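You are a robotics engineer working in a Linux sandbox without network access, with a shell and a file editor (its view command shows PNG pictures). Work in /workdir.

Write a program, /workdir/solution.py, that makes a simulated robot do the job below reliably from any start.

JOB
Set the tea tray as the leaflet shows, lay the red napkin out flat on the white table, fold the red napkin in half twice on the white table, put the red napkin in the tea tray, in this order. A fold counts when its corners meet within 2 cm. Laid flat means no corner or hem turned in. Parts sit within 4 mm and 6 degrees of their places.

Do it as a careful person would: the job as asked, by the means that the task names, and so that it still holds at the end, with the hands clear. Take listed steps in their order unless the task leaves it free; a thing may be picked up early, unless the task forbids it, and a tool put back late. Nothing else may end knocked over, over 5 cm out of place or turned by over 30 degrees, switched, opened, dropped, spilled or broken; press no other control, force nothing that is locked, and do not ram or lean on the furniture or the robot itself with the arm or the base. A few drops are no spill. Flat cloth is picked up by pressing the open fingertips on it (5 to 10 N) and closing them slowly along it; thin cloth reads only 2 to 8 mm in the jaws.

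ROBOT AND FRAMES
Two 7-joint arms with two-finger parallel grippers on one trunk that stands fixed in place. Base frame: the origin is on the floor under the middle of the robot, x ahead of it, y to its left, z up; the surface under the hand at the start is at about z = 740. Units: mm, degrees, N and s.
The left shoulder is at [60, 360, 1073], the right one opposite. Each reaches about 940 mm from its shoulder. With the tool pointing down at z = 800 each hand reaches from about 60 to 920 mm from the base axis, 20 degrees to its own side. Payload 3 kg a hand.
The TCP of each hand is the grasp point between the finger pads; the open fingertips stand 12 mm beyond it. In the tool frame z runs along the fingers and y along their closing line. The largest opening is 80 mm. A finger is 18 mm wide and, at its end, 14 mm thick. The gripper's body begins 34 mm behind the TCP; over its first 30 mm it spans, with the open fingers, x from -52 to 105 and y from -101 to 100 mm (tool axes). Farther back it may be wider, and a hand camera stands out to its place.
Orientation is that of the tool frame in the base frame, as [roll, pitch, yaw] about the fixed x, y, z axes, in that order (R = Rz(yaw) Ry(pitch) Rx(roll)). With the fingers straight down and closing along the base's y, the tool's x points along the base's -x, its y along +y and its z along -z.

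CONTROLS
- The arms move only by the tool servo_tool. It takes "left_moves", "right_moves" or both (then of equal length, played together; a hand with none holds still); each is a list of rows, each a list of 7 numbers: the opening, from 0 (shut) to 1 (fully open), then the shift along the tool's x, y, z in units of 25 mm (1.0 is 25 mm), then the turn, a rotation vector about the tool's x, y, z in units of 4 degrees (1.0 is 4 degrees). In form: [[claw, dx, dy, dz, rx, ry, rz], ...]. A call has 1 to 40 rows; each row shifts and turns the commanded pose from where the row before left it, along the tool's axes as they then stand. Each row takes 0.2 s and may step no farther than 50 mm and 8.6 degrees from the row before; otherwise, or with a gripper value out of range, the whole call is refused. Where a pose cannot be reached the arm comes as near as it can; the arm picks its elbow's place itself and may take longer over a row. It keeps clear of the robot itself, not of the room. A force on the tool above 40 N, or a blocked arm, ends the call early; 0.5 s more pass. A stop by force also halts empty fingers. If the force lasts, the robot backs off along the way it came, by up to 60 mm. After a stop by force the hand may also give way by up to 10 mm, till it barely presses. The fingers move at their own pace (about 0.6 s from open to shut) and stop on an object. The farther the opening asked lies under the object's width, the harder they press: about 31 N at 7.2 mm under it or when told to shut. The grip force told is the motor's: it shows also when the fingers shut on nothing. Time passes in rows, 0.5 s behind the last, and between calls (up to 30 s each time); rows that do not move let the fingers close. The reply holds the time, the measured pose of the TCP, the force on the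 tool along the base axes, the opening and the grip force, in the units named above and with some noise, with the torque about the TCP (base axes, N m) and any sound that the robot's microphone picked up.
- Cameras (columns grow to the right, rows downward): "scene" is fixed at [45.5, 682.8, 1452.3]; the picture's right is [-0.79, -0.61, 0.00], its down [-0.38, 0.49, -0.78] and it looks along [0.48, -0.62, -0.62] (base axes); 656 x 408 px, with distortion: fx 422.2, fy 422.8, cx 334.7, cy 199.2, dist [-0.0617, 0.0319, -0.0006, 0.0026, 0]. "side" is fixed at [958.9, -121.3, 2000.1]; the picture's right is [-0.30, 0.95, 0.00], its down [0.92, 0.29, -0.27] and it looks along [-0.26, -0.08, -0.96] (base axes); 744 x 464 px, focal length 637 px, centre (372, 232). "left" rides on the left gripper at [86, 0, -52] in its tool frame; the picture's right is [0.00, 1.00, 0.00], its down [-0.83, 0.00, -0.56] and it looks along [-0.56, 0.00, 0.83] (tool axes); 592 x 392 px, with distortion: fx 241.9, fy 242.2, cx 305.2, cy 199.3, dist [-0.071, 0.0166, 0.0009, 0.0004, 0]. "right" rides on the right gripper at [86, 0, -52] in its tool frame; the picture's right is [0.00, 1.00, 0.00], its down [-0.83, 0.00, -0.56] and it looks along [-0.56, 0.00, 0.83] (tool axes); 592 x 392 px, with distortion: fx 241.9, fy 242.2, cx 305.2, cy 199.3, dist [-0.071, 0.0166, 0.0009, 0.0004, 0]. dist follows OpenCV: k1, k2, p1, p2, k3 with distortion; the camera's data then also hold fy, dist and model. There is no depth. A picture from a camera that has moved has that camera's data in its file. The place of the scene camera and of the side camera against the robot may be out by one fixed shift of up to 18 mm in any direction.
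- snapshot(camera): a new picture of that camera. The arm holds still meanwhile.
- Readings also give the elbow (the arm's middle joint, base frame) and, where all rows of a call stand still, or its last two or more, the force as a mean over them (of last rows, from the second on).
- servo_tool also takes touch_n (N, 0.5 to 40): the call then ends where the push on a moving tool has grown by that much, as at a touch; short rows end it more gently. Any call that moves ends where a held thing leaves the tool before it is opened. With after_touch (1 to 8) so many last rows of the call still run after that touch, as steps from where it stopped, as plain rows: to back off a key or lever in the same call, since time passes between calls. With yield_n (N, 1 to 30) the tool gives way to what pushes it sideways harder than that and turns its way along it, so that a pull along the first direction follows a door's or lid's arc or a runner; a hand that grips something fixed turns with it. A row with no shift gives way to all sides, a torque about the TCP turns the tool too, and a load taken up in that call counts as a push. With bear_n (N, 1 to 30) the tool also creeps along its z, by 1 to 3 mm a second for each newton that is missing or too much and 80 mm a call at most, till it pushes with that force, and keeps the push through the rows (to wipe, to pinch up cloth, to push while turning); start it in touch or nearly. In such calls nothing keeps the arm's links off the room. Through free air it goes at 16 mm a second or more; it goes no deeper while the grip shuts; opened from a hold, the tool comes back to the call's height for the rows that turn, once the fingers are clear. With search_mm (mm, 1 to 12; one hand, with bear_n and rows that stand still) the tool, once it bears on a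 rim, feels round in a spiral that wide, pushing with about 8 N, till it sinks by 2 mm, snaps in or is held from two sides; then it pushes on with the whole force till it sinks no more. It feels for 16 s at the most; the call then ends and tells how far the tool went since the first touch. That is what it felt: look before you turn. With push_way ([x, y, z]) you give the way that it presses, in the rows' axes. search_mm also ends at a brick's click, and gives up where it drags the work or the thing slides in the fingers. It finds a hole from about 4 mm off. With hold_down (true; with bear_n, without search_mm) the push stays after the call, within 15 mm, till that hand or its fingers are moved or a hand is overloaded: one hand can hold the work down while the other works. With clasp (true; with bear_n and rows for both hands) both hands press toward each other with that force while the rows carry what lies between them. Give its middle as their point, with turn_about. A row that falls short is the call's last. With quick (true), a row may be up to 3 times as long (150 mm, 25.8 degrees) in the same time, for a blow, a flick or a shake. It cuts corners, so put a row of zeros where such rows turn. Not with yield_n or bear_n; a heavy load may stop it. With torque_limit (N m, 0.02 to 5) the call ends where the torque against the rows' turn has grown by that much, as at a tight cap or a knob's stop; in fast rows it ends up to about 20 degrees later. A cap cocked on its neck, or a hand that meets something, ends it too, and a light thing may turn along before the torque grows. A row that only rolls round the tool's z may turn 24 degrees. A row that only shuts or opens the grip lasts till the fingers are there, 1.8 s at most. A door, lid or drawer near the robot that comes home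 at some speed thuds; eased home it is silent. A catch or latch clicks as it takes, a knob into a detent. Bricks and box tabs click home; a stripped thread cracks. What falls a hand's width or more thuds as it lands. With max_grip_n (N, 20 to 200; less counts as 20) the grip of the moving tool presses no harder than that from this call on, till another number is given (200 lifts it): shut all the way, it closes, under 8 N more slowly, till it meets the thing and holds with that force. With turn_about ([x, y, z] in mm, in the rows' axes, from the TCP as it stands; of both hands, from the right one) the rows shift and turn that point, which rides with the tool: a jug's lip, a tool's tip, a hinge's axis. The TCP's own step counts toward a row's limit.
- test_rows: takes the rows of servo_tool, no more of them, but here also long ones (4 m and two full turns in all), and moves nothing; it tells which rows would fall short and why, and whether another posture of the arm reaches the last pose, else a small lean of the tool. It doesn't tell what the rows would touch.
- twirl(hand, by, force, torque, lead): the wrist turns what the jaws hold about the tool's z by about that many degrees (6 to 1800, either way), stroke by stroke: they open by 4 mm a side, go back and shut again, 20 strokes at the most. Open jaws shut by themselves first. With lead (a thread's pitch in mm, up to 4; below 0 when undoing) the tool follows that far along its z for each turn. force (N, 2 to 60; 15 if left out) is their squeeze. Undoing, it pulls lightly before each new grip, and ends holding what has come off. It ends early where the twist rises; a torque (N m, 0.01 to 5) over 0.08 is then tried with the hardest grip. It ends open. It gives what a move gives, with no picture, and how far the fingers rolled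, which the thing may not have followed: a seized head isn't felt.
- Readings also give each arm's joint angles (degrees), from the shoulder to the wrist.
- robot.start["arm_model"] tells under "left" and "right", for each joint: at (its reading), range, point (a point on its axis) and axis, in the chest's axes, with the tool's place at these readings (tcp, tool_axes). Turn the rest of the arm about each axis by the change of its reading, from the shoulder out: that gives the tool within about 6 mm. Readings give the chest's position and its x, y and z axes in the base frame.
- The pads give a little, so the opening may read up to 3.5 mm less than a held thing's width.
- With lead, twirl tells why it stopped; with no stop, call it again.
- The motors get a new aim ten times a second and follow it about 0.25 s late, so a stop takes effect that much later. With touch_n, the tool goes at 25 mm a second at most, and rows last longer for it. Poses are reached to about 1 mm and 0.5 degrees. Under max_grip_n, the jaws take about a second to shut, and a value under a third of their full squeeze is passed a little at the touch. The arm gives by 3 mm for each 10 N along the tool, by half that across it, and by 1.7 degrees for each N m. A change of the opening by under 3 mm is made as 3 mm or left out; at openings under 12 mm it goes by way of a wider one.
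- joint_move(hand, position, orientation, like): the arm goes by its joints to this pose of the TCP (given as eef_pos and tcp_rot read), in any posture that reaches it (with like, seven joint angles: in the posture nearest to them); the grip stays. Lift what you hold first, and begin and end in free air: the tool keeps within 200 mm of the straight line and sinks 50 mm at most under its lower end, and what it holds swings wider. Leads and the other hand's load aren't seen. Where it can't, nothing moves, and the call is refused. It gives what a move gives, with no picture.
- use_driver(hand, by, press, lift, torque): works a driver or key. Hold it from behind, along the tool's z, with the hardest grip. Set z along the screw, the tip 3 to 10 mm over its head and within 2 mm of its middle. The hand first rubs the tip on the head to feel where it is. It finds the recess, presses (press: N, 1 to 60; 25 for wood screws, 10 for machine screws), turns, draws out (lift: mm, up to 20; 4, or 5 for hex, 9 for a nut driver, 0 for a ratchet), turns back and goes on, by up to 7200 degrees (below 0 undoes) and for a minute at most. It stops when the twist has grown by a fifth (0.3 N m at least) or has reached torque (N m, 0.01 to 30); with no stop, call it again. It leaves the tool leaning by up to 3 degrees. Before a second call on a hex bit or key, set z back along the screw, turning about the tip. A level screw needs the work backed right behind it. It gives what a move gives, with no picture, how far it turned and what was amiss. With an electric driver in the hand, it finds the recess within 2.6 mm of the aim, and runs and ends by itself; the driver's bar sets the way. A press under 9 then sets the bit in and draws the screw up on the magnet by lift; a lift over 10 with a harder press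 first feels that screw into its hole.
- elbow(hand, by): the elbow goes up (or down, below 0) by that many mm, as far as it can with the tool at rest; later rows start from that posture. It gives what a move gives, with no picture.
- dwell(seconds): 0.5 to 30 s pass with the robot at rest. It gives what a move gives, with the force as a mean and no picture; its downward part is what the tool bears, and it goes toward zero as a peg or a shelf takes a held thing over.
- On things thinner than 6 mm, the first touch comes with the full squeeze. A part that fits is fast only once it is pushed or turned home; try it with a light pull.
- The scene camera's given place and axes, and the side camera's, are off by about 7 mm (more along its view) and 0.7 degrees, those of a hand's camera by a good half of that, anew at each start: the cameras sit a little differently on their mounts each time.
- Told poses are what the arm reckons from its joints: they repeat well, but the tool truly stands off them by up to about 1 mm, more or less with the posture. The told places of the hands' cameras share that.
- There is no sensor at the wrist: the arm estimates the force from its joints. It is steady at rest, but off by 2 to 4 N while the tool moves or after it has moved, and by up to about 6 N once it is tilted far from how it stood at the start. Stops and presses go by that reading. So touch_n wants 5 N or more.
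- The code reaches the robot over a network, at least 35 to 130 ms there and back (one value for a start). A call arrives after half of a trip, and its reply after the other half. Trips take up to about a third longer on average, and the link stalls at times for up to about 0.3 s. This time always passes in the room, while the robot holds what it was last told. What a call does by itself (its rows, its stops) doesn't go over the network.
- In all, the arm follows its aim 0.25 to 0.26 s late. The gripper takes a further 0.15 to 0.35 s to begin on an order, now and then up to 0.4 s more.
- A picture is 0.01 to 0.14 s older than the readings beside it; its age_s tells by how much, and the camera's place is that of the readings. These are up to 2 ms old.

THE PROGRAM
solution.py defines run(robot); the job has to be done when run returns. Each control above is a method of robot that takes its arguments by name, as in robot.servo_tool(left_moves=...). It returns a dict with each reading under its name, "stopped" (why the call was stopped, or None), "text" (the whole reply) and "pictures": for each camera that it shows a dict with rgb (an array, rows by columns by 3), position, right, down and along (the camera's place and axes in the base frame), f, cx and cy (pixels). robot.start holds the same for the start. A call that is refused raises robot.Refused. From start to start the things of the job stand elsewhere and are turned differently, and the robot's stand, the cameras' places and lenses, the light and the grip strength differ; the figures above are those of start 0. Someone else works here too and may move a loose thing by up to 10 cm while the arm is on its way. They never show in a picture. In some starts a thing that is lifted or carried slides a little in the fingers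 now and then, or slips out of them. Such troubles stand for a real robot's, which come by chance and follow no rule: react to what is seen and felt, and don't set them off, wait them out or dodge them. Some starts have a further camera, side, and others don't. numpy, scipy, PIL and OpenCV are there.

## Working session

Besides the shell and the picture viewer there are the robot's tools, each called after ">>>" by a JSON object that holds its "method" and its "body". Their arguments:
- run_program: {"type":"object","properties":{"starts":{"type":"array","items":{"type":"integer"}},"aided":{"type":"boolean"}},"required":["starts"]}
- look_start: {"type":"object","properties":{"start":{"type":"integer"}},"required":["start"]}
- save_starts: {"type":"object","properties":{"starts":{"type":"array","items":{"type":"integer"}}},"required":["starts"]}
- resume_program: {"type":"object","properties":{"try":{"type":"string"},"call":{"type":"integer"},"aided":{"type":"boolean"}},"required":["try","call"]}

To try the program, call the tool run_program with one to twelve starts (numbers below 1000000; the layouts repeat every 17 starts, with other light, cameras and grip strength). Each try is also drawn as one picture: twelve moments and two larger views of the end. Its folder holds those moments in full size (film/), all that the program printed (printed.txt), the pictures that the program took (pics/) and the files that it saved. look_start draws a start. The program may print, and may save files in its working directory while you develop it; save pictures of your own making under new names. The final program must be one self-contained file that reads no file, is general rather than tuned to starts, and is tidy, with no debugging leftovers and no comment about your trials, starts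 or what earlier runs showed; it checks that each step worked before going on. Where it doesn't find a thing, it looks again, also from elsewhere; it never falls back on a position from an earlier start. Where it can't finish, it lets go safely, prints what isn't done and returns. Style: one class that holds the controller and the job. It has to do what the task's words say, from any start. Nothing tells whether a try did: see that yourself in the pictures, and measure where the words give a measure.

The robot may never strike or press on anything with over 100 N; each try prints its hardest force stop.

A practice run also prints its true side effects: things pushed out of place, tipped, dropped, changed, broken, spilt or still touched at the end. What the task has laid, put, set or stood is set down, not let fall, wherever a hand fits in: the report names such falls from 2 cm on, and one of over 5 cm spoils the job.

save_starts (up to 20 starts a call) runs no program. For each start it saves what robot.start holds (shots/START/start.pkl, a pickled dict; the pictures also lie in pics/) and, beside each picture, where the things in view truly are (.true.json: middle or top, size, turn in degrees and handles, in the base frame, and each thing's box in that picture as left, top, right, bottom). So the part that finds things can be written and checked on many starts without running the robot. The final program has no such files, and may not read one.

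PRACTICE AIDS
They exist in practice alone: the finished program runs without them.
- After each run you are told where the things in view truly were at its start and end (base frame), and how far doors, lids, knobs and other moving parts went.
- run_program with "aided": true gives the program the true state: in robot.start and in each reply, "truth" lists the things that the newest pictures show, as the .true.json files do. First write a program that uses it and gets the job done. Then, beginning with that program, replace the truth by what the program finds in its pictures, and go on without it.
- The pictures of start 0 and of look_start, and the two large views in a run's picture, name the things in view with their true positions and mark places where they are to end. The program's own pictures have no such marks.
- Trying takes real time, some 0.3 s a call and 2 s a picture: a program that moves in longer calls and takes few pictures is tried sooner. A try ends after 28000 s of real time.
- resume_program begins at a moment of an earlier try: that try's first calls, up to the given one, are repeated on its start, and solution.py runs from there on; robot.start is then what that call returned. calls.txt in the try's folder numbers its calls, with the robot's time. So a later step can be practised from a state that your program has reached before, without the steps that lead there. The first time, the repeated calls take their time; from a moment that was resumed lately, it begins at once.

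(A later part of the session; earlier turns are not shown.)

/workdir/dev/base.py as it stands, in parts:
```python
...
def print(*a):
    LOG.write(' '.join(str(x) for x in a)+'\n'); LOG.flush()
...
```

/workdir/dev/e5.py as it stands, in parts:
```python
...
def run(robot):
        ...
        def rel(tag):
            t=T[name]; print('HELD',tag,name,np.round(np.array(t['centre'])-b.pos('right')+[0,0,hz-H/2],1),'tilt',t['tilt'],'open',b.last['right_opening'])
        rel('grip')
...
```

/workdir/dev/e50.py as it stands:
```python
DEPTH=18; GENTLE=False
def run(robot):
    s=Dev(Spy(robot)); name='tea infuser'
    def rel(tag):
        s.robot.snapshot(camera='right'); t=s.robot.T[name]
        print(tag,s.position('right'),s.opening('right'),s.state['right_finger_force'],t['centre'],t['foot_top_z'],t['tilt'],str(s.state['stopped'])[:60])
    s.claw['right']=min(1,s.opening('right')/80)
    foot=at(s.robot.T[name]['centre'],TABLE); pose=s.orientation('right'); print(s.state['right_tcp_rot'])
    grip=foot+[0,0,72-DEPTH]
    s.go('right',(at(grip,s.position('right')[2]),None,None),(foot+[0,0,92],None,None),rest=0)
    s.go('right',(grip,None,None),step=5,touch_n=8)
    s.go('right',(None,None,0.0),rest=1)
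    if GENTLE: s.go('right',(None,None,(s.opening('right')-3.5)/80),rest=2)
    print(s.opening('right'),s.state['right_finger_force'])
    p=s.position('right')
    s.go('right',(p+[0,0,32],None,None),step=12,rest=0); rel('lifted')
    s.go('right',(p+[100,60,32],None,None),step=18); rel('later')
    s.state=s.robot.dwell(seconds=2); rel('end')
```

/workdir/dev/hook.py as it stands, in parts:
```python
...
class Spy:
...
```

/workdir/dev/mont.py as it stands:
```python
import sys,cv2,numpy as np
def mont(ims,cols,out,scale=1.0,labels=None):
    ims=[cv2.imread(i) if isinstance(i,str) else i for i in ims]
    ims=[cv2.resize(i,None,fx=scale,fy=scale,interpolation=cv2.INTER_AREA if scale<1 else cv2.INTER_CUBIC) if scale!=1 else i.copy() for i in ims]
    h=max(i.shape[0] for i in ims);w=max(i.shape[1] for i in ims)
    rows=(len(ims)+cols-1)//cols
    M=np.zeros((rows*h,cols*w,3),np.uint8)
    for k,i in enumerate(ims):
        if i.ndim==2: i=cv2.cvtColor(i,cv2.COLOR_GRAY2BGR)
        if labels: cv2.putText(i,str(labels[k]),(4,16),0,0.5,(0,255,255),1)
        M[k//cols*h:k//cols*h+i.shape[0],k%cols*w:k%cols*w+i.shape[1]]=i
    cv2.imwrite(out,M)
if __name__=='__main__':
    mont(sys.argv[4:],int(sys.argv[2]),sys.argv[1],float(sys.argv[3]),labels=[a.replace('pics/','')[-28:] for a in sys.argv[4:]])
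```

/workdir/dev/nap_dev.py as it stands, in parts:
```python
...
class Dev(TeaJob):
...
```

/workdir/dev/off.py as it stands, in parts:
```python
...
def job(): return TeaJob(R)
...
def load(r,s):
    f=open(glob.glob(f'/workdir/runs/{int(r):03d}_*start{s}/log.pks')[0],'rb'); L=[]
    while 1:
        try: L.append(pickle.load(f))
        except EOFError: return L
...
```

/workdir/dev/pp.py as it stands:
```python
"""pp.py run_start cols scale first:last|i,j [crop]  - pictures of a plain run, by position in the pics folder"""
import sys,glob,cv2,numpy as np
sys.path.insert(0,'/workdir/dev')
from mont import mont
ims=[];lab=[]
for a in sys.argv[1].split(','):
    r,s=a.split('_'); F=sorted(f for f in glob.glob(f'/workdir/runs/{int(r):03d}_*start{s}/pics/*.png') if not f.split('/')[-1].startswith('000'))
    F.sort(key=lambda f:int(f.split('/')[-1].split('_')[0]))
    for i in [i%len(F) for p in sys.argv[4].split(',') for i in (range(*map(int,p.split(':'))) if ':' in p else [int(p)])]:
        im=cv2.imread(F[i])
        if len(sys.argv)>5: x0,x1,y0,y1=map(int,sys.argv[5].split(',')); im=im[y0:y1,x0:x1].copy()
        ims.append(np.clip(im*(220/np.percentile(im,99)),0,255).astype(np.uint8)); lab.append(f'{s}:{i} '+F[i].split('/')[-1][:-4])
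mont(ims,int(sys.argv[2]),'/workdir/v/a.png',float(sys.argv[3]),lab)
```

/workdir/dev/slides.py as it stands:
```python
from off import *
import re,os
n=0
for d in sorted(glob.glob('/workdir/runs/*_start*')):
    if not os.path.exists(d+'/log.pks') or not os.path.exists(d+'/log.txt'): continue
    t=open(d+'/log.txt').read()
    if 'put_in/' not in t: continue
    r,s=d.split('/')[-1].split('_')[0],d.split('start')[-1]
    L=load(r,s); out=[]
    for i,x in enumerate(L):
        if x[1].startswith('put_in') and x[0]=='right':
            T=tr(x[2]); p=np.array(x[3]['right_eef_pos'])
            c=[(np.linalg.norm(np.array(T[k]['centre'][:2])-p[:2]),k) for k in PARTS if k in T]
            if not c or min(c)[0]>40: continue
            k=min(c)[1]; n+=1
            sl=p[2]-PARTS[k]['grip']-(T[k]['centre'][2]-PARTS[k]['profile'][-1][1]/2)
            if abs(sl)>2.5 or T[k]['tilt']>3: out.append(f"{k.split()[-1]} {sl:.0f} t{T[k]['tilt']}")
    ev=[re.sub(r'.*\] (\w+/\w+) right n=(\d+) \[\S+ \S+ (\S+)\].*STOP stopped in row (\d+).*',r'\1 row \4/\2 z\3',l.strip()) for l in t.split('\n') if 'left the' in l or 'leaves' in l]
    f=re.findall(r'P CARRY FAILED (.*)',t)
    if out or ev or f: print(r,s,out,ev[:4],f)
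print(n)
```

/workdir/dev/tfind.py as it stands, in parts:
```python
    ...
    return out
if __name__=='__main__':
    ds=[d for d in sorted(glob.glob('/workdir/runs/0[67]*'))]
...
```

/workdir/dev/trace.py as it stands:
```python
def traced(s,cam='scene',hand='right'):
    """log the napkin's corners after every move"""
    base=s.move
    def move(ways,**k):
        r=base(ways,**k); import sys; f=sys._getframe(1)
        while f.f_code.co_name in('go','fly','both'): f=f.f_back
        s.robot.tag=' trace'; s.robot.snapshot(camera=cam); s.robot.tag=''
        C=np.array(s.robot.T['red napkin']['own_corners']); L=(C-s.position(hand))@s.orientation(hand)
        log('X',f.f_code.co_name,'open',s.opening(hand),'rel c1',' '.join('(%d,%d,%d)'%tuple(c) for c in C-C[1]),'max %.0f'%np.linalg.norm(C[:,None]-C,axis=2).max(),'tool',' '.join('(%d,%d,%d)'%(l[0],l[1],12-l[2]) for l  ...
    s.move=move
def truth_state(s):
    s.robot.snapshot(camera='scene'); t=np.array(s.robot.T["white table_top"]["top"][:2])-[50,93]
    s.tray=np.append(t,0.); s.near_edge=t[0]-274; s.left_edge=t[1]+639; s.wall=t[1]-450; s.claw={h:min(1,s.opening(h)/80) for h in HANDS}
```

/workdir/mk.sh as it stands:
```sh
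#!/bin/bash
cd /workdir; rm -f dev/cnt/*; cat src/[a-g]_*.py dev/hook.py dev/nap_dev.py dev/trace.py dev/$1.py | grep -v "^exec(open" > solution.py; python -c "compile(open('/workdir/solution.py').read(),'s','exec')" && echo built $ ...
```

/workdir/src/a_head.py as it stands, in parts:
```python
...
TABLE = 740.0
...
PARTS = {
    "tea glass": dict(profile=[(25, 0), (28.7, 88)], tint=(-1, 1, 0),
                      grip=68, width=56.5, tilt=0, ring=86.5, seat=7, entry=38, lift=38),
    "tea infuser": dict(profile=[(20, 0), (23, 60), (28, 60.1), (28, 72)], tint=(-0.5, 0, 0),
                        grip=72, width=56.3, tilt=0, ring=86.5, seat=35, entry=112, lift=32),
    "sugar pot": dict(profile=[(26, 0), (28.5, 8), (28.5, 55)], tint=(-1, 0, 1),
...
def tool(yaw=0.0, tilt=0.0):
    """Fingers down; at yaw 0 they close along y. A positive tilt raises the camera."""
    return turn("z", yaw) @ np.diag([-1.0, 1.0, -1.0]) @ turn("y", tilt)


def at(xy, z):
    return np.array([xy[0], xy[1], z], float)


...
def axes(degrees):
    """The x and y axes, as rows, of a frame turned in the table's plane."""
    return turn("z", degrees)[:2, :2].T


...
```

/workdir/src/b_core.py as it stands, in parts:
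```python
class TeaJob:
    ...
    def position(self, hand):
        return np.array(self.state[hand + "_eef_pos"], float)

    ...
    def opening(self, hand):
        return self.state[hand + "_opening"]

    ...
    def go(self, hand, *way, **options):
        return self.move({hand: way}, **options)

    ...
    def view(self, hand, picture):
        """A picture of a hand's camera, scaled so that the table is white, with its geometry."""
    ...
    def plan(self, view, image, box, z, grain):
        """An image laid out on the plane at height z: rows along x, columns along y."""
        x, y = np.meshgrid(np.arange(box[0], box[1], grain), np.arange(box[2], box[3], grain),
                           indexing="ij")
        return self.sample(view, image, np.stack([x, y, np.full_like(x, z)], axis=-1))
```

>>> {"method": "resume_program", "body": {"try": "107_start413", "call": 32, "aided": true}}

```text
start 413: the program ran to its end; ended at 69 s after 9 calls; force stops 0; side effects: tea infuser is still touched; picture: runs/108_start413/film.png
truly, at the start (base frame, mm): tea glass middle [466.0, -47.0, 784.0], turned -137.0 degrees; tea infuser middle [492.0, -501.0, 776.0], turned -153.0 degrees; sugar pot middle [471.0, -364.0, 768.0], turned -169.0 degrees; sugar pot lid middle [452.0, -154.0, 756.0], turned -41.0 degrees; milk jug middle [461.0, -252.0, 774.0], turned 153.0 degrees; red napkin middle [624.0, 192.0, 744.0], its own corners [[663.0, 162.0, 741.0], [733.0, 370.0, 741.0], [591.0, 160.0, 741.0], [507.0, 21.0, 741.0]], 71% lying open; white table top [725.0, -167.0, 740.0], turned 90.0 degrees; tea tray top [675.0, -212.0, 747.0], turned -90.0 degrees; tea tray middle [675.0, -260.0, 750.0], turned -90.0 degrees
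truly, at the end (base frame, mm): tea glass middle [761.0, -389.0, 791.0], turned -136.0 degrees; tea infuser middle [543.0, -512.0, 808.0], turned -145.0 degrees; sugar pot middle [471.0, -364.0, 768.0], turned -169.0 degrees; sugar pot lid middle [452.0, -154.0, 756.0], turned -41.0 degrees; milk jug middle [461.0, -252.0, 774.0], turned 153.0 degrees; red napkin middle [624.0, 192.0, 744.0], its own corners [[663.0, 162.0, 741.0], [733.0, 370.0, 741.0], [591.0, 160.0, 741.0], [507.0, 21.0, 741.0]], 71% lying open; white table top [725.0, -167.0, 740.0], turned 90.0 degrees; tea tray top [675.0, -212.0, 747.0], turned -90.0 degrees; tea tray middle [675.0, -260.0, 750.0], turned -90.0 degrees; pizza box right lid wing middle [490.0, 609.0, 741.0], turned to 0.0 degrees (shut 90.0, open 0.0); pizza box lid middle [608.0, 613.0, 741.0], turned to 0.0 degrees (shut 90.0, open 0.0); pizza box back wall middle [608.0, 740.0, 741.0], turned to -0.0 degrees (shut 90.0, open 0.0); pizza box lid flap middle [608.0, 490.0, 741.0], turned to 0.0 degrees (shut 90.0, open 0.0); leaflet middle [948.0, -350.0, 873.0], turned -90.0 degrees
truly, parts that move: pizza box right lid wing turns from 90 (shut) to 0 (open) degrees: 0 at the start, 0 to 0 on the way, 0 at the end; pizza box lid turns from 90 (shut) to 0 (open) degrees: 0 at the start, 0 to 0 on the way, 0 at the end; pizza box back wall turns from 90 (shut) to 0 (open) degrees: -0 at the start, -0 to -0 on the way, -0 at the end; pizza box lid flap turns from 90 (shut) to 0 (open) degrees: 0 at the start, 0 to 0 on the way, 0 at the end
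[-179.9, 0.0, 179.8]
47.3 41.7
lifted [ 441.8 -571.8  825.7] 47.3 42.3 [442.0, -572.0, 808.0] [772.0, 844.0] 0 None
later [ 542.6 -511.7  825.6] 47.3 42.4 [543.0, -512.0, 808.0] [772.0, 844.0] 0 None
end [ 542.5 -511.8  825.5] 47.3 41.9 [543.0, -512.0, 808.0] [772.0, 844.0] 0 None
```

>>> {"method": "resume_program", "body": {"try": "069_start44", "call": 30, "aided": true}}

```text
start 44: the program ran to its end; ended at 67 s after 9 calls; force stops 0; side effects: tea infuser is still touched; picture: runs/109_start44/film.png
truly, at the start (base frame, mm): tea glass middle [419.0, 82.0, 784.0], turned -104.0 degrees; tea infuser middle [539.0, -453.0, 776.0], turned 56.0 degrees; sugar pot middle [481.0, -341.0, 768.0], turned 2.0 degrees; sugar pot lid middle [477.0, -37.0, 756.0], turned 53.0 degrees; milk jug middle [488.0, -256.0, 774.0], turned -174.0 degrees; red napkin middle [611.0, 226.0, 744.0], its own corners [[643.0, 189.0, 741.0], [757.0, 375.0, 741.0], [572.0, 202.0, 741.0], [460.0, 85.0, 741.0]], 72% lying open; white table top [725.0, -117.0, 740.0], turned 90.0 degrees; tea tray top [675.0, -162.0, 747.0], turned -90.0 degrees; tea tray middle [675.0, -210.0, 750.0], turned -90.0 degrees
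truly, at the end (base frame, mm): tea glass middle [763.0, -339.0, 791.0], turned -104.0 degrees; tea infuser middle [640.0, -392.0, 807.0], turned 58.0 degrees; sugar pot middle [481.0, -341.0, 768.0], turned 2.0 degrees; sugar pot lid middle [477.0, -37.0, 756.0], turned 53.0 degrees; milk jug middle [488.0, -256.0, 774.0], turned -174.0 degrees; red napkin middle [611.0, 226.0, 744.0], its own corners [[643.0, 189.0, 741.0], [757.0, 375.0, 741.0], [572.0, 202.0, 741.0], [460.0, 85.0, 741.0]], 72% lying open; white table top [725.0, -117.0, 740.0], turned 90.0 degrees; tea tray top [675.0, -162.0, 747.0], turned -90.0 degrees; tea tray middle [675.0, -210.0, 750.0], turned -90.0 degrees; leaflet middle [944.0, -243.0, 873.0], turned -89.0 degrees; pizza box right lid wing middle [490.0, 659.0, 741.0], turned to 0.0 degrees (shut 90.0, open 0.0); pizza box lid middle [608.0, 663.0, 741.0], turned to 0.0 degrees (shut 90.0, open 0.0); pizza box lid flap middle [608.0, 540.0, 741.0], turned to 0.0 degrees (shut 90.0, open 0.0); pizza box back wall middle [608.0, 790.0, 741.0], turned to -0.0 degrees (shut 90.0, open 0.0)
truly, parts that move: pizza box right lid wing turns from 90 (shut) to 0 (open) degrees: 0 at the start, 0 to 0 on the way, 0 at the end; pizza box lid turns from 90 (shut) to 0 (open) degrees: 0 at the start, 0 to 0 on the way, 0 at the end; pizza box lid flap turns from 90 (shut) to 0 (open) degrees: 0 at the start, 0 to 0 on the way, 0 at the end; pizza box back wall turns from 90 (shut) to 0 (open) degrees: -0 at the start, -0 to -0 on the way, -0 at the end
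[180.0, -0.1, -179.9]
46.9 41.0
lifted [ 538.2 -452.9  825.3] 47.7 0.2 [539.0, -453.0, 807.0] [771.0, 843.0] 0 None
later [ 639.3 -392.   825. ] 46.9 41.3 [640.0, -392.0, 807.0] [771.0, 843.0] 0 None
end [ 639.2 -392.1  825. ] 46.9 40.9 [640.0, -392.0, 807.0] [771.0, 843.0] 0 None
```

>>> {"method": "resume_program", "body": {"try": "077_start208", "call": 30, "aided": true}}

```text
start 208: the program ran to its end; ended at 68 s after 9 calls; force stops 0; side effects: tea infuser is still touched; picture: runs/110_start208/film.png
truly, at the start (base frame, mm): tea glass middle [372.0, -89.0, 784.0], turned 69.0 degrees; tea infuser middle [379.0, -534.0, 776.0], turned -179.0 degrees; sugar pot middle [490.0, -608.0, 768.0], turned -135.0 degrees; sugar pot lid middle [388.0, -200.0, 756.0], turned 163.0 degrees; milk jug middle [329.0, -315.0, 774.0], turned 27.0 degrees; red napkin middle [588.0, 85.0, 744.0], its own corners [[623.0, 48.0, 741.0], [724.0, 243.0, 741.0], [551.0, 58.0, 741.0], [447.0, -65.0, 741.0]], 70% lying open; white table top [625.0, -217.0, 740.0], turned 90.0 degrees; tea tray top [575.0, -262.0, 747.0], turned -90.0 degrees; tea tray middle [575.0, -310.0, 750.0], turned -90.0 degrees
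truly, at the end (base frame, mm): tea glass middle [663.0, -440.0, 791.0], turned 70.0 degrees; tea infuser middle [479.0, -475.0, 808.0], turned -180.0 degrees; sugar pot middle [490.0, -608.0, 768.0], turned -135.0 degrees; sugar pot lid middle [388.0, -200.0, 756.0], turned 163.0 degrees; milk jug middle [329.0, -315.0, 774.0], turned 27.0 degrees; red napkin middle [588.0, 85.0, 744.0], its own corners [[623.0, 48.0, 741.0], [724.0, 243.0, 741.0], [551.0, 58.0, 741.0], [447.0, -65.0, 741.0]], 70% lying open; white table top [625.0, -217.0, 740.0], turned 90.0 degrees; tea tray top [575.0, -262.0, 747.0], turned -90.0 degrees; tea tray middle [575.0, -310.0, 750.0], turned -90.0 degrees; pizza box right lid wing middle [390.0, 559.0, 741.0], turned to 0.0 degrees (shut 90.0, open 0.0); pizza box lid middle [508.0, 563.0, 741.0], turned to 0.0 degrees (shut 90.0, open 0.0); leaflet middle [846.0, -321.0, 873.0], turned -89.0 degrees; pizza box lid flap middle [508.0, 440.0, 741.0], turned to 0.0 degrees (shut 90.0, open 0.0); pizza box left lid wing middle [625.0, 559.0, 741.0], turned to 0.0 degrees (shut 90.0, open 0.0)
truly, parts that move: pizza box right lid wing turns from 90 (shut) to 0 (open) degrees: 0 at the start, 0 to 0 on the way, 0 at the end; pizza box lid turns from 90 (shut) to 0 (open) degrees: 0 at the start, 0 to 0 on the way, 0 at the end; pizza box lid flap turns from 90 (shut) to 0 (open) degrees: 0 at the start, 0 to 0 on the way, 0 at the end; pizza box left lid wing turns from 90 (shut) to 0 (open) degrees: 0 at the start, 0 to 0 on the way, 0 at the end
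[180.0, -0.1, -180.0]
46.8 29.9
lifted [ 379.1 -534.1  825. ] 47.2 0.1 [379.0, -534.0, 807.0] [771.0, 843.0] 0 None
later [ 479.1 -474.9  826.2] 46.8 29.9 [479.0, -475.0, 808.0] [772.0, 844.0] 0 None
end [ 479.  -474.9  826.3] 46.8 30.3 [479.0, -475.0, 808.0] [772.0, 844.0] 0 None
```

```bash
cd /workdir/dev; timeout 500 python3 slides.py 2>&1 | tail -40 | cut -c1-220
```

```text
050 37 ['infuser 3 t0', 'lid 1 t4'] [] []
050 45 [] ['carry/carry row 4/4 z846.0'] ['tea glass']
061 44 [] ['#91 [186] trial left n=16 [609.7, 328.4, 753.7] [179.9, -0.3, 89.6] F [1.8, -1.4, -0.6] open 5.9 STOP stopped in row 12 (left hand): the held thing left the tool; the commanded pose is now the measured one', 
062 37 ['infuser 4 t0'] [] []
069 34 ['lid 2 t4'] [] []
069 36 [] ['carry/carry row 6/16 z804.6'] ['sugar pot lid']
069 37 ['infuser 4 t0'] [] []
069 41 ['jug 7 t1'] [] []
069 44 [] [] ['tea infuser']
072 55 ['infuser 3 t0'] [] []
072 66 [] [] ['sugar pot']
073 70 ['lid 2 t7'] [] []
073 77 ['lid 3 t0'] [] []
074 85 ['lid 3 t4'] [] []
074 88 ['pot 19 t0'] [] []
074 92 ['jug 7 t1'] ['carry/carry row 18/19 z821.6'] ['sugar pot']
076 100 ['lid 2 t5'] [] []
076 98 ['jug 7 t0'] [] []
094 219 [] ['carry/carry row 4/4 z848.1'] ['tea infuser']
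094 221 ['infuser 4 t0', 'pot 10 t57'] [] []
096 231 [] ['carry/carry row 5/30 z845.9'] ['tea glass']
096 242 ['lid 2 t4'] [] []
099 245 [] ['carry/carry row 3/3 z843.4'] ['tea infuser']
099 279 ['lid 7 t2'] [] []
584
```

```bash
cd /workdir; cat > dev/e51.py <<'EOF'
def run(robot):
    s=Dev(Spy(robot)); name='tea infuser'; rng=np.random.default_rng(1)
    def rel(tag):
        s.robot.snapshot(camera='right'); t=s.robot.T[name]
        print(tag,s.position('right'),s.opening('right'),s.state['right_finger_force'],t['centre'],t['tilt'],s.robot.T['tea glass']['centre'],s.state['right_contact_force'],str(s.state['stopped'])[:30],[l for l in s.state['text'].split('\n') if 'sound' in l or 'hear' in l])
    s.claw['right']=min(1,s.opening('right')/80); pose=tool(0)
    s.robot.snapshot(camera='scene'); home=at(s.robot.T[name]['centre'],TABLE); G=at(s.robot.T['tea glass']['centre'],TABLE+35)
    for depth,off in ((18,(0,0)),(19,(0,1.5)),(20,(1.5,0)),(17,(0,-1.5)),(18.5,(-1,1))):
        foot=at(s.robot.T[name]['centre'],TABLE); grip=foot+[0,0,72-depth]
        s.go('right',(at(grip,s.position('right')[2]),None,None),(foot+[0,0,92],pose,None),rest=0)
        s.go('right',(grip,None,None),step=5,touch_n=8)
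        s.go('right',(None,None,0.0),rest=1)
        print('depth',depth,off,s.position('right'),s.opening('right'))
        s.go('right',(grip+[0,0,112],None,None),(at(G[:2]+off,grip[2]+112),None,None),step=25)
        s.go('right',(at(G[:2]+off,G[2]+72+8),None,None),step=10,rest=0)
        s.go('right',(at(G[:2]+off,G[2]+72-4),None,None),step=4,touch_n=6); rel(' down')
        s.go('right',(None,None,1.0),least=4,rest=2); rel(' open')
        p=s.position('right'); s.go('right',(at(p,TABLE+160),None,None),step=30); rel(' up')
        c=s.robot.T[name]['centre']
        s.go('right',(at(c,G[2]+73),None,None),step=12); s.go('right',(None,None,0.0),rest=1)
        s.go('right',(at(c,TABLE+112+72),None,None),(at(home,TABLE+112+72),None,None),(at(home,TABLE+80),None,None),step=25)
        s.go('right',(at(home,TABLE+68),None,None),step=4,touch_n=6); s.go('right',(None,None,1.0),least=2,rest=2); s.go('right',(at(home,TABLE+120),None,None)); s.robot.snapshot(camera='right')
EOF
./mk.sh e51
```

```text
built e51
```

>>> {"method": "resume_program", "body": {"try": "077_start208", "call": 30, "aided": true}}

```text
start 208: the program ran to its end; ended at 209 s after 91 calls; force stops 0; side effects: none; picture: runs/111_start208/film.png
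truly, at the start (base frame, mm): tea glass middle [372.0, -89.0, 784.0], turned 69.0 degrees; tea infuser middle [379.0, -534.0, 776.0], turned -179.0 degrees; sugar pot middle [490.0, -608.0, 768.0], turned -135.0 degrees; sugar pot lid middle [388.0, -200.0, 756.0], turned 163.0 degrees; milk jug middle [329.0, -315.0, 774.0], turned 27.0 degrees; red napkin middle [588.0, 85.0, 744.0], its own corners [[623.0, 48.0, 741.0], [724.0, 243.0, 741.0], [551.0, 58.0, 741.0], [447.0, -65.0, 741.0]], 70% lying open; white table top [625.0, -217.0, 740.0], turned 90.0 degrees; tea tray top [575.0, -262.0, 747.0], turned -90.0 degrees; tea tray middle [575.0, -310.0, 750.0], turned -90.0 degrees
truly, at the end (base frame, mm): tea glass middle [663.0, -440.0, 791.0], turned 70.0 degrees; tea infuser middle [379.0, -534.0, 776.0], turned 179.0 degrees; sugar pot middle [490.0, -608.0, 768.0], turned -135.0 degrees; sugar pot lid middle [388.0, -200.0, 756.0], turned 163.0 degrees; milk jug middle [329.0, -315.0, 774.0], turned 27.0 degrees; red napkin middle [588.0, 85.0, 744.0], its own corners [[623.0, 48.0, 741.0], [724.0, 243.0, 741.0], [551.0, 58.0, 741.0], [447.0, -65.0, 741.0]], 70% lying open; white table top [625.0, -217.0, 740.0], turned 90.0 degrees; tea tray top [575.0, -262.0, 747.0], turned -90.0 degrees; tea tray middle [575.0, -310.0, 750.0], turned -90.0 degrees; pizza box right back ear middle [381.0, 690.0, 741.0], turned to 0.0 degrees (shut 90.0, open 0.0); pizza box right lid wing middle [390.0, 559.0, 741.0], turned to 0.0 degrees (shut 90.0, open 0.0); pizza box back wall middle [508.0, 690.0, 741.0], turned to -0.0 degrees (shut 90.0, open 0.0); pizza box lid middle [508.0, 563.0, 741.0], turned to 0.0 degrees (shut 90.0, open 0.0); pizza box right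 side middle [381.0, 822.0, 741.0], turned to 0.0 degrees (shut 90.0, open 0.0); pizza box middle [508.0, 822.0, 741.0], turned -180.0 degrees; pizza box lid flap middle [508.0, 440.0, 741.0], turned to 0.0 degrees (shut 90.0, open 0.0)
truly, parts that move: pizza box right back ear turns from 90 (shut) to 0 (open) degrees: 0 at the start, 0 to 0 on the way, 0 at the end; pizza box right lid wing turns from 90 (shut) to 0 (open) degrees: 0 at the start, 0 to 0 on the way, 0 at the end; pizza box back wall turns from 90 (shut) to 0 (open) degrees: -0 at the start, -0 to -0 on the way, -0 at the end; pizza box lid turns from 90 (shut) to 0 (open) degrees: 0 at the start, 0 to 0 on the way, 0 at the end; pizza box right side turns from 90 (shut) to 0 (open) degrees: 0 at the start, 0 to 0 on the way, 0 at the end; pizza box lid flap turns from 90 (shut) to 0 (open) degrees: 0 at the start, 0 to 0 on the way, 0 at the end
depth 18 (0, 0) [ 379.1 -534.1  793.8] 46.8
 down [ 663.4 -440.   847. ] 46.8 29.4 [663.0, -440.0, 829.0] 0 [663.0, -440.0, 791.0] [-0.4, 1.3, 0.9] stopped in row 4 (right hand): []
 open [ 663.4 -439.9  846.9] 79.6 0.0 [663.0, -440.0, 811.0] 0 [663.0, -440.0, 791.0] [-0.3, 1.3, 0.6] None []
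 up [ 663.2 -439.9  900.2] 79.6 0.2 [663.0, -440.0, 811.0] 0 [663.0, -440.0, 791.0] [1.2, 0.3, -0.5] None []
depth 19 (0, 1.5) [ 378.5 -533.   792.9] 46.4
 down [ 663.9 -438.7  847. ] 46.4 29.6 [664.0, -438.0, 830.0] 0 [663.0, -440.0, 791.0] [-0.5, 0.4, -0.5] stopped in row 5 (right hand): []
 open [ 663.9 -438.7  847. ] 79.6 0.0 [664.0, -439.0, 811.0] 0 [663.0, -440.0, 791.0] [-0.1, 0.7, -1.0] None []
 up [ 663.7 -438.7  899.7] 79.6 0.0 [664.0, -439.0, 811.0] 0 [663.0, -440.0, 791.0] [-0.2, -0.2, -1.0] None []
depth 20 (1.5, 0) [ 378.  -533.4  791.7] 46.4
 down [ 664.9 -440.3  846.9] 46.4 30.1 [665.0, -440.0, 831.0] 0 [663.0, -440.0, 791.0] [-0.6, 1.8, 0.2] stopped in row 4 (right hand): []
 open [ 665.  -440.3  846.9] 80.0 0.1 [664.0, -440.0, 811.0] 0 [663.0, -440.0, 791.0] [-0.1, 1.7, 0.9] None []
 up [ 664.5 -440.4  900.1] 80.0 0.0 [664.0, -440.0, 811.0] 0 [663.0, -440.0, 791.0] [0.9, 0.4, -2.5] None []
depth 17 (0, -1.5) [ 378.8 -533.8  795.3] 55.6
 down [ 663.8 -440.7  846.9] 55.6 30.0 [663.0, -440.0, 828.0] 0 [663.0, -440.0, 791.0] [0.5, 1.9, -0.4] stopped in row 5 (right hand): []
 open [ 663.7 -440.7  846.9] 79.6 0.1 [663.0, -440.0, 811.0] 0 [663.0, -440.0, 791.0] [0.6, 1.9, -0.8] None []
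 up [ 663.7 -441.4  899.4] 79.6 0.1 [663.0, -440.0, 811.0] 0 [663.0, -440.0, 791.0] [0.0, 0.3, -0.3] None []
depth 18.5 (-1, 1) [ 377.8 -533.   793.7] 46.8
 down [ 662.1 -438.8  846.8] 46.8 30.1 [662.0, -439.0, 829.0] 0 [663.0, -440.0, 791.0] [-1.3, -0.9, -1.6] stopped in row 4 (right hand): []
 open [ 662.1 -438.7  846.9] 79.6 0.0 [663.0, -439.0, 811.0] 0 [663.0, -440.0, 791.0] [-1.0, -0.5, -2.1] None []
 up [ 661.6 -439.   900.1] 79.6 0.0 [663.0, -439.0, 811.0] 0 [663.0, -440.0, 791.0] [-0.4, -0.5, -1.5] None []
```

```bash
cd /workdir; sed -i 's/^DEPTH=18; GENTLE=False/DEPTH=4; GENTLE=False/' dev/e50.py; ./mk.sh e50; grep -n "^DEPTH" solution.py
```

```text
built e50
1253:DEPTH=4; GENTLE=False
```

>>> {"method": "resume_program", "body": {"try": "069_start44", "call": 30, "aided": true}}

```text
start 44: the program ran to its end; ended at 66 s after 9 calls; force stops 0; side effects: tea infuser is still touched; picture: runs/112_start44/film.png
truly, at the start (base frame, mm): tea glass middle [419.0, 82.0, 784.0], turned -104.0 degrees; tea infuser middle [539.0, -453.0, 776.0], turned 56.0 degrees; sugar pot middle [481.0, -341.0, 768.0], turned 2.0 degrees; sugar pot lid middle [477.0, -37.0, 756.0], turned 53.0 degrees; milk jug middle [488.0, -256.0, 774.0], turned -174.0 degrees; red napkin middle [611.0, 226.0, 744.0], its own corners [[643.0, 189.0, 741.0], [757.0, 375.0, 741.0], [572.0, 202.0, 741.0], [460.0, 85.0, 741.0]], 72% lying open; white table top [725.0, -117.0, 740.0], turned 90.0 degrees; tea tray top [675.0, -162.0, 747.0], turned -90.0 degrees; tea tray middle [675.0, -210.0, 750.0], turned -90.0 degrees
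truly, at the end (base frame, mm): tea glass middle [763.0, -339.0, 791.0], turned -104.0 degrees; tea infuser middle [640.0, -394.0, 809.0], turned 56.0 degrees; sugar pot middle [481.0, -341.0, 768.0], turned 2.0 degrees; sugar pot lid middle [477.0, -37.0, 756.0], turned 53.0 degrees; milk jug middle [488.0, -256.0, 774.0], turned -174.0 degrees; red napkin middle [611.0, 226.0, 744.0], its own corners [[643.0, 189.0, 741.0], [757.0, 375.0, 741.0], [572.0, 202.0, 741.0], [460.0, 85.0, 741.0]], 72% lying open; white table top [725.0, -117.0, 740.0], turned 90.0 degrees; tea tray top [675.0, -162.0, 747.0], turned -90.0 degrees; tea tray middle [675.0, -210.0, 750.0], turned -90.0 degrees; leaflet middle [944.0, -243.0, 873.0], turned -89.0 degrees; pizza box right lid wing middle [490.0, 659.0, 741.0], turned to 0.0 degrees (shut 90.0, open 0.0); pizza box right back ear middle [481.0, 790.0, 741.0], turned to 0.0 degrees (shut 90.0, open 0.0); pizza box lid middle [608.0, 663.0, 741.0], turned to 0.0 degrees (shut 90.0, open 0.0); pizza box lid flap middle [608.0, 540.0, 741.0], turned to 0.0 degrees (shut 90.0, open 0.0); pizza box back wall middle [608.0, 790.0, 741.0], turned to -0.0 degrees (shut 90.0, open 0.0); pizza box right side middle [480.0, 922.0, 741.0], turned to 0.0 degrees (shut 90.0, open 0.0)
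truly, parts that move: pizza box right lid wing turns from 90 (shut) to 0 (open) degrees: 0 at the start, 0 to 0 on the way, 0 at the end; pizza box right back ear turns from 90 (shut) to 0 (open) degrees: 0 at the start, 0 to 0 on the way, 0 at the end; pizza box lid turns from 90 (shut) to 0 (open) degrees: 0 at the start, 0 to 0 on the way, 0 at the end; pizza box lid flap turns from 90 (shut) to 0 (open) degrees: 0 at the start, 0 to 0 on the way, 0 at the end; pizza box back wall turns from 90 (shut) to 0 (open) degrees: -0 at the start, -0 to -0 on the way, -0 at the end; pizza box right side turns from 90 (shut) to 0 (open) degrees: 0 at the start, 0 to 0 on the way, 0 at the end
[180.0, -0.1, -179.9]
56.1 40.7
lifted [ 538.4 -453.4  839.5] 56.1 40.9 [540.0, -453.0, 808.0] [772.0, 844.0] 0 None
later [ 638.8 -393.8  840.7] 56.1 41.2 [640.0, -394.0, 809.0] [773.0, 845.0] 0 None
end [ 638.6 -393.8  840.6] 56.1 40.7 [640.0, -394.0, 809.0] [773.0, 845.0] 0 None
```

>>> {"method": "resume_program", "body": {"try": "077_start208", "call": 30, "aided": true}}

```text
start 208: the program ran to its end; ended at 67 s after 9 calls; force stops 0; side effects: tea infuser is still touched; picture: runs/113_start208/film.png
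truly, at the start (base frame, mm): tea glass middle [372.0, -89.0, 784.0], turned 69.0 degrees; tea infuser middle [379.0, -534.0, 776.0], turned -179.0 degrees; sugar pot middle [490.0, -608.0, 768.0], turned -135.0 degrees; sugar pot lid middle [388.0, -200.0, 756.0], turned 163.0 degrees; milk jug middle [329.0, -315.0, 774.0], turned 27.0 degrees; red napkin middle [588.0, 85.0, 744.0], its own corners [[623.0, 48.0, 741.0], [724.0, 243.0, 741.0], [551.0, 58.0, 741.0], [447.0, -65.0, 741.0]], 70% lying open; white table top [625.0, -217.0, 740.0], turned 90.0 degrees; tea tray top [575.0, -262.0, 747.0], turned -90.0 degrees; tea tray middle [575.0, -310.0, 750.0], turned -90.0 degrees
truly, at the end (base frame, mm): tea glass middle [663.0, -440.0, 791.0], turned 70.0 degrees; tea infuser middle [479.0, -473.0, 808.0], turned -179.0 degrees; sugar pot middle [490.0, -608.0, 768.0], turned -135.0 degrees; sugar pot lid middle [388.0, -200.0, 756.0], turned 163.0 degrees; milk jug middle [329.0, -315.0, 774.0], turned 27.0 degrees; red napkin middle [588.0, 85.0, 744.0], its own corners [[623.0, 48.0, 741.0], [724.0, 243.0, 741.0], [551.0, 58.0, 741.0], [447.0, -65.0, 741.0]], 70% lying open; white table top [625.0, -217.0, 740.0], turned 90.0 degrees; tea tray top [575.0, -262.0, 747.0], turned -90.0 degrees; tea tray middle [575.0, -310.0, 750.0], turned -90.0 degrees; pizza box right back ear middle [381.0, 690.0, 741.0], turned to 0.0 degrees (shut 90.0, open 0.0); pizza box right lid wing middle [390.0, 559.0, 741.0], turned to 0.0 degrees (shut 90.0, open 0.0); pizza box back wall middle [508.0, 690.0, 741.0], turned to -0.0 degrees (shut 90.0, open 0.0); pizza box lid middle [508.0, 563.0, 741.0], turned to 0.0 degrees (shut 90.0, open 0.0); pizza box right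 side middle [381.0, 822.0, 741.0], turned to 0.0 degrees (shut 90.0, open 0.0); pizza box middle [508.0, 822.0, 741.0], turned -180.0 degrees; leaflet middle [846.0, -321.0, 873.0], turned -89.0 degrees
truly, parts that move: pizza box right back ear turns from 90 (shut) to 0 (open) degrees: 0 at the start, 0 to 0 on the way, 0 at the end; pizza box right lid wing turns from 90 (shut) to 0 (open) degrees: 0 at the start, 0 to 0 on the way, 0 at the end; pizza box back wall turns from 90 (shut) to 0 (open) degrees: -0 at the start, -0 to -0 on the way, -0 at the end; pizza box lid turns from 90 (shut) to 0 (open) degrees: 0 at the start, 0 to 0 on the way, 0 at the end; pizza box right side turns from 90 (shut) to 0 (open) degrees: 0 at the start, 0 to 0 on the way, 0 at the end; pizza box lid flap turns from 90 (shut) to 0 (open) degrees: 0 at the start, 0 to 0 on the way, 0 at the end
[180.0, -0.1, -180.0]
55.6 30.2
lifted [ 378.6 -534.   839.1] 55.6 30.0 [379.0, -534.0, 808.0] [772.0, 844.0] 0 None
later [ 478.9 -473.4  840. ] 55.6 30.1 [479.0, -473.0, 808.0] [772.0, 845.0] 0 None
end [ 478.8 -473.4  840. ] 55.6 30.1 [479.0, -473.0, 808.0] [772.0, 845.0] 0 None
```

>>> {"method": "resume_program", "body": {"try": "107_start413", "call": 32, "aided": true}}

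```text
start 413: the program ran to its end; ended at 68 s after 9 calls; force stops 0; side effects: tea infuser is still touched; picture: runs/114_start413/film.png
truly, at the start (base frame, mm): tea glass middle [466.0, -47.0, 784.0], turned -137.0 degrees; tea infuser middle [492.0, -501.0, 776.0], turned -153.0 degrees; sugar pot middle [471.0, -364.0, 768.0], turned -169.0 degrees; sugar pot lid middle [452.0, -154.0, 756.0], turned -41.0 degrees; milk jug middle [461.0, -252.0, 774.0], turned 153.0 degrees; red napkin middle [624.0, 192.0, 744.0], its own corners [[663.0, 162.0, 741.0], [733.0, 370.0, 741.0], [591.0, 160.0, 741.0], [507.0, 21.0, 741.0]], 71% lying open; white table top [725.0, -167.0, 740.0], turned 90.0 degrees; tea tray top [675.0, -212.0, 747.0], turned -90.0 degrees; tea tray middle [675.0, -260.0, 750.0], turned -90.0 degrees
truly, at the end (base frame, mm): tea glass middle [761.0, -389.0, 791.0], turned -136.0 degrees; tea infuser middle [543.0, -512.0, 809.0], turned -145.0 degrees; sugar pot middle [471.0, -364.0, 768.0], turned -169.0 degrees; sugar pot lid middle [452.0, -154.0, 756.0], turned -41.0 degrees; milk jug middle [461.0, -252.0, 774.0], turned 153.0 degrees; red napkin middle [624.0, 192.0, 744.0], its own corners [[663.0, 162.0, 741.0], [733.0, 370.0, 741.0], [591.0, 160.0, 741.0], [507.0, 21.0, 741.0]], 71% lying open; white table top [725.0, -167.0, 740.0], turned 90.0 degrees; tea tray top [675.0, -212.0, 747.0], turned -90.0 degrees; tea tray middle [675.0, -260.0, 750.0], turned -90.0 degrees; pizza box right lid wing middle [490.0, 609.0, 741.0], turned to 0.0 degrees (shut 90.0, open 0.0); pizza box right back ear middle [481.0, 740.0, 741.0], turned to 0.0 degrees (shut 90.0, open 0.0); pizza box lid middle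 [608.0, 613.0, 741.0], turned to 0.0 degrees (shut 90.0, open 0.0); pizza box back wall middle [608.0, 740.0, 741.0], turned to -0.0 degrees (shut 90.0, open 0.0); pizza box right side middle [480.0, 872.0, 741.0], turned to 0.0 degrees (shut 90.0, open 0.0); pizza box lid flap middle [608.0, 490.0, 741.0], turned to 0.0 degrees (shut 90.0, open 0.0); leaflet middle [948.0, -350.0, 873.0], turned -90.0 degrees
truly, parts that move: pizza box right lid wing turns from 90 (shut) to 0 (open) degrees: 0 at the start, 0 to 0 on the way, 0 at the end; pizza box right back ear turns from 90 (shut) to 0 (open) degrees: 0 at the start, 0 to 0 on the way, 0 at the end; pizza box lid turns from 90 (shut) to 0 (open) degrees: 0 at the start, 0 to 0 on the way, 0 at the end; pizza box back wall turns from 90 (shut) to 0 (open) degrees: -0 at the start, -0 to -0 on the way, -0 at the end; pizza box right side turns from 90 (shut) to 0 (open) degrees: 0 at the start, 0 to 0 on the way, 0 at the end; pizza box lid flap turns from 90 (shut) to 0 (open) degrees: 0 at the start, 0 to 0 on the way, 0 at the end
[-179.9, 0.0, 179.8]
56.3 41.7
lifted [ 441.8 -571.9  839.1] 56.3 41.7 [442.0, -572.0, 808.0] [772.0, 844.0] 0 None
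later [ 542.1 -511.3  840.1] 56.3 42.2 [543.0, -511.0, 809.0] [773.0, 845.0] 0 None
end [ 542.  -511.5  840.2] 56.3 41.9 [543.0, -512.0, 809.0] [773.0, 845.0] 0 None
```

```bash
cd /workdir; ls runs/107_start413/pics/*.png | wc -l; ls runs/077_start208/pics/*.png | wc -l;  python3 dev/pp.py 107_413,77_208,99_245 3 0.8 -- 2>/dev/null; python3 dev/pp.py 107_413,77_208,99_245 3 0.8 -8,-7,-5; cat dev/off.py
```

```text
24
38
"""offline access to the job class"""
import glob,pickle,numpy as np,cv2,sys
sys.path.insert(0,'/workdir/dev')
from mont import mont
src=''.join(open(f).read() for f in sorted(glob.glob('/workdir/src/[a-g]_*.py')))
exec(compile(src,'src','exec'),globals())
class R: start={}
def job(): return TeaJob(R)
def old(s): return pickle.load(open(f'/workdir/runs/006_start{s}/log.pkl','rb'))
def load(r,s):
    f=open(glob.glob(f'/workdir/runs/{int(r):03d}_*start{s}/log.pks')[0],'rb'); L=[]
    while 1:
        try: L.append(pickle.load(f))
        except EOFError: return L
def tr(r): return {x['name']+('_top' if 'top' in x else ''):x for x in r.get('truth') or []}
def show(v): return np.clip(v['rgb'][:,:,::-1]*220,0,255).astype(np.uint8).copy()
OLD=(17,18,19,20,24,26,28,31)
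np.set_printoptions(precision=1,suppress=True,linewidth=200)
def V(j,x):
    j.state=x[3]; return j.view(x[0],x[2]['pictures'][x[0]])
_C={}
def cal(s):
    L=old(s); j=job(); T={}
    for x in L[:9]: T.update(tr(x[2]))
    j.tray=np.array(T['tea tray']['centre'][:2]+[0.]); g=lambda tag:[V(j,x) for x in L if x[1]==tag and x[0]=='right']
    j.fit_tray(g('survey')+g('over')+g('tray'),True,True); return j,L,T
def foot(x): return np.array(x['centre'][:2]+[x['foot_top_z'][0]],float)
```

View /workdir/v/a.png

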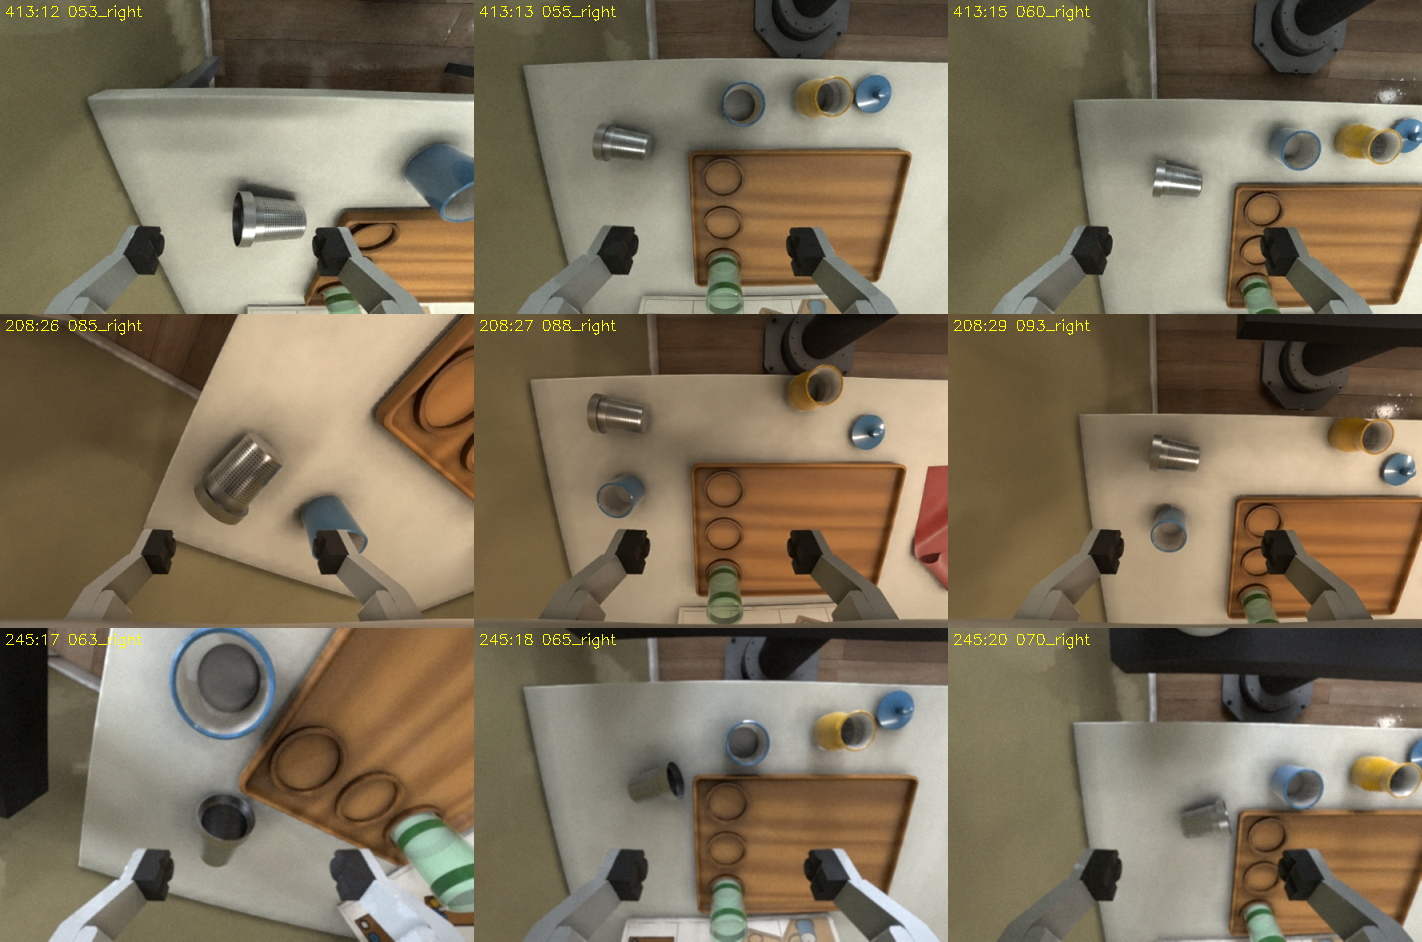

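```bash
cd /workdir; cp -r src src_v4; cat > dev/ly.py <<'EOF'
from off import *
import json,time
def pic(f):
    d=json.load(open(f[:-4]+'.json')); d['rgb']=cv2.imread(f)[:,:,::-1].copy(); return d
def views(run):
    F=sorted(glob.glob(f'/workdir/runs/{run}/pics/*_right.png')); j=job(); out=[]
    for f in F[1:]:
        j.state={'right_opening':80.}; out.append((f[-13:-10],j.view('right',pic(f))))
    return j,out
def spot_lying(self, view, name, around, reach=160):
    radii, heights = np.array(PARTS[name]["profile"], float).T
    levels, half = np.arange(3, heights[-1], 4.0), heights[-1] / 2
    sides = np.stack([levels - half, np.interp(levels, heights, radii)], axis=1)
    pairs = [((point - [0, 2.5]) * [1, sign], (point + [0, 2.5]) * [1, sign]) for point in sides for sign in (1, -1)]
    pairs += [((sign * (half - 3), y), (sign * (half + 8), y)) for y in range(-15, 16, 6) for sign in (1, -1)]
    box = np.repeat(around[:2], 2) + np.tile([-reach - 60, reach + 60], 2)
    image = self.plan(view, cv2.GaussianBlur(view["rgb"] @ np.float32(PARTS[name]["tint"]),(0,0),0.8), box, TABLE + 28, 1.5)
    n = int(2 * reach / 1.5); best=(0,None,None); prof=[]
    for yaw in range(0, 360, 4):
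        score=0
        for (a, b), (c, d) in np.rint(np.array(pairs) @ axes(yaw) / 1.5).astype(int) + 40:
            score = score + np.nan_to_num((image[a:a + n, b:b + n] - image[c:c + n, d:d + n]) / CAP).clip(-1, 1) / len(pairs)
        prof.append(score.max())
        if score.max() > best[0]:
            best = score.max(), around[:2] - reach + 1.5 * np.array(np.unravel_index(score.argmax(), score.shape)), yaw
    prof=np.array(prof); opp=max(prof[(best[2]//4+45+k)%90] for k in range(-5,6))
    return best+(opp,)
CAP=0.05
if __name__=='__main__':
  for run,around in (('107_start413',(529,-541)),('077_start208',(370,-590)),('099_start245',(425,-345))):
    j,VV=views(run)
    for n,v in VV[-14:]:
        t=time.time(); b=spot_lying(j,v,'tea infuser',np.array(around,float)+[10,10],100)
        if b[1] is not None: print(run,n,'cam',v['place']-[*around,740],'score %.2f'%b[0],b[1],b[2],'opp %.2f'%b[3],'%.1fs'%(time.time()-t))
EOF
cd dev; python3 ly.py; grep -o "tea infuser middle [^;]*" ../runs/077_start208/printed.txt | head
```

```text
107_start413 020 cam [ 82.4  50.2 357.2] score 0.68 [ 590.5 -436. ] 176 opp 0.66 0.2sTraceback (most recent call last):
  File "/workdir/dev/ly.py", line 33, in <module>
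    t=time.time(); b=spot_lying(j,v,'tea infuser',np.array(around,float)+[10,10],100)
                     ~~~~~~~~~~^^^^^^^^^^^^^^^^^^^^^^^^^^^^^^^^^^^^^^^^^^^^^^^^^^^^^^
  File "/workdir/dev/ly.py", line 26, in spot_lying
    prof=np.array(prof); opp=max(prof[(best[2]//4+45+k)%90] for k in range(-5,6))
                             ~~~^^^^^^^^^^^^^^^^^^^^^^^^^^^^^^^^^^^^^^^^^^^^^^^^^
  File "/workdir/dev/ly.py", line 26, in <genexpr>
    prof=np.array(prof); opp=max(prof[(best[2]//4+45+k)%90] for k in range(-5,6))
                                       ~~~~~~~^^~
TypeError: unsupported operand type(s) for //: 'NoneType' and 'int'
```

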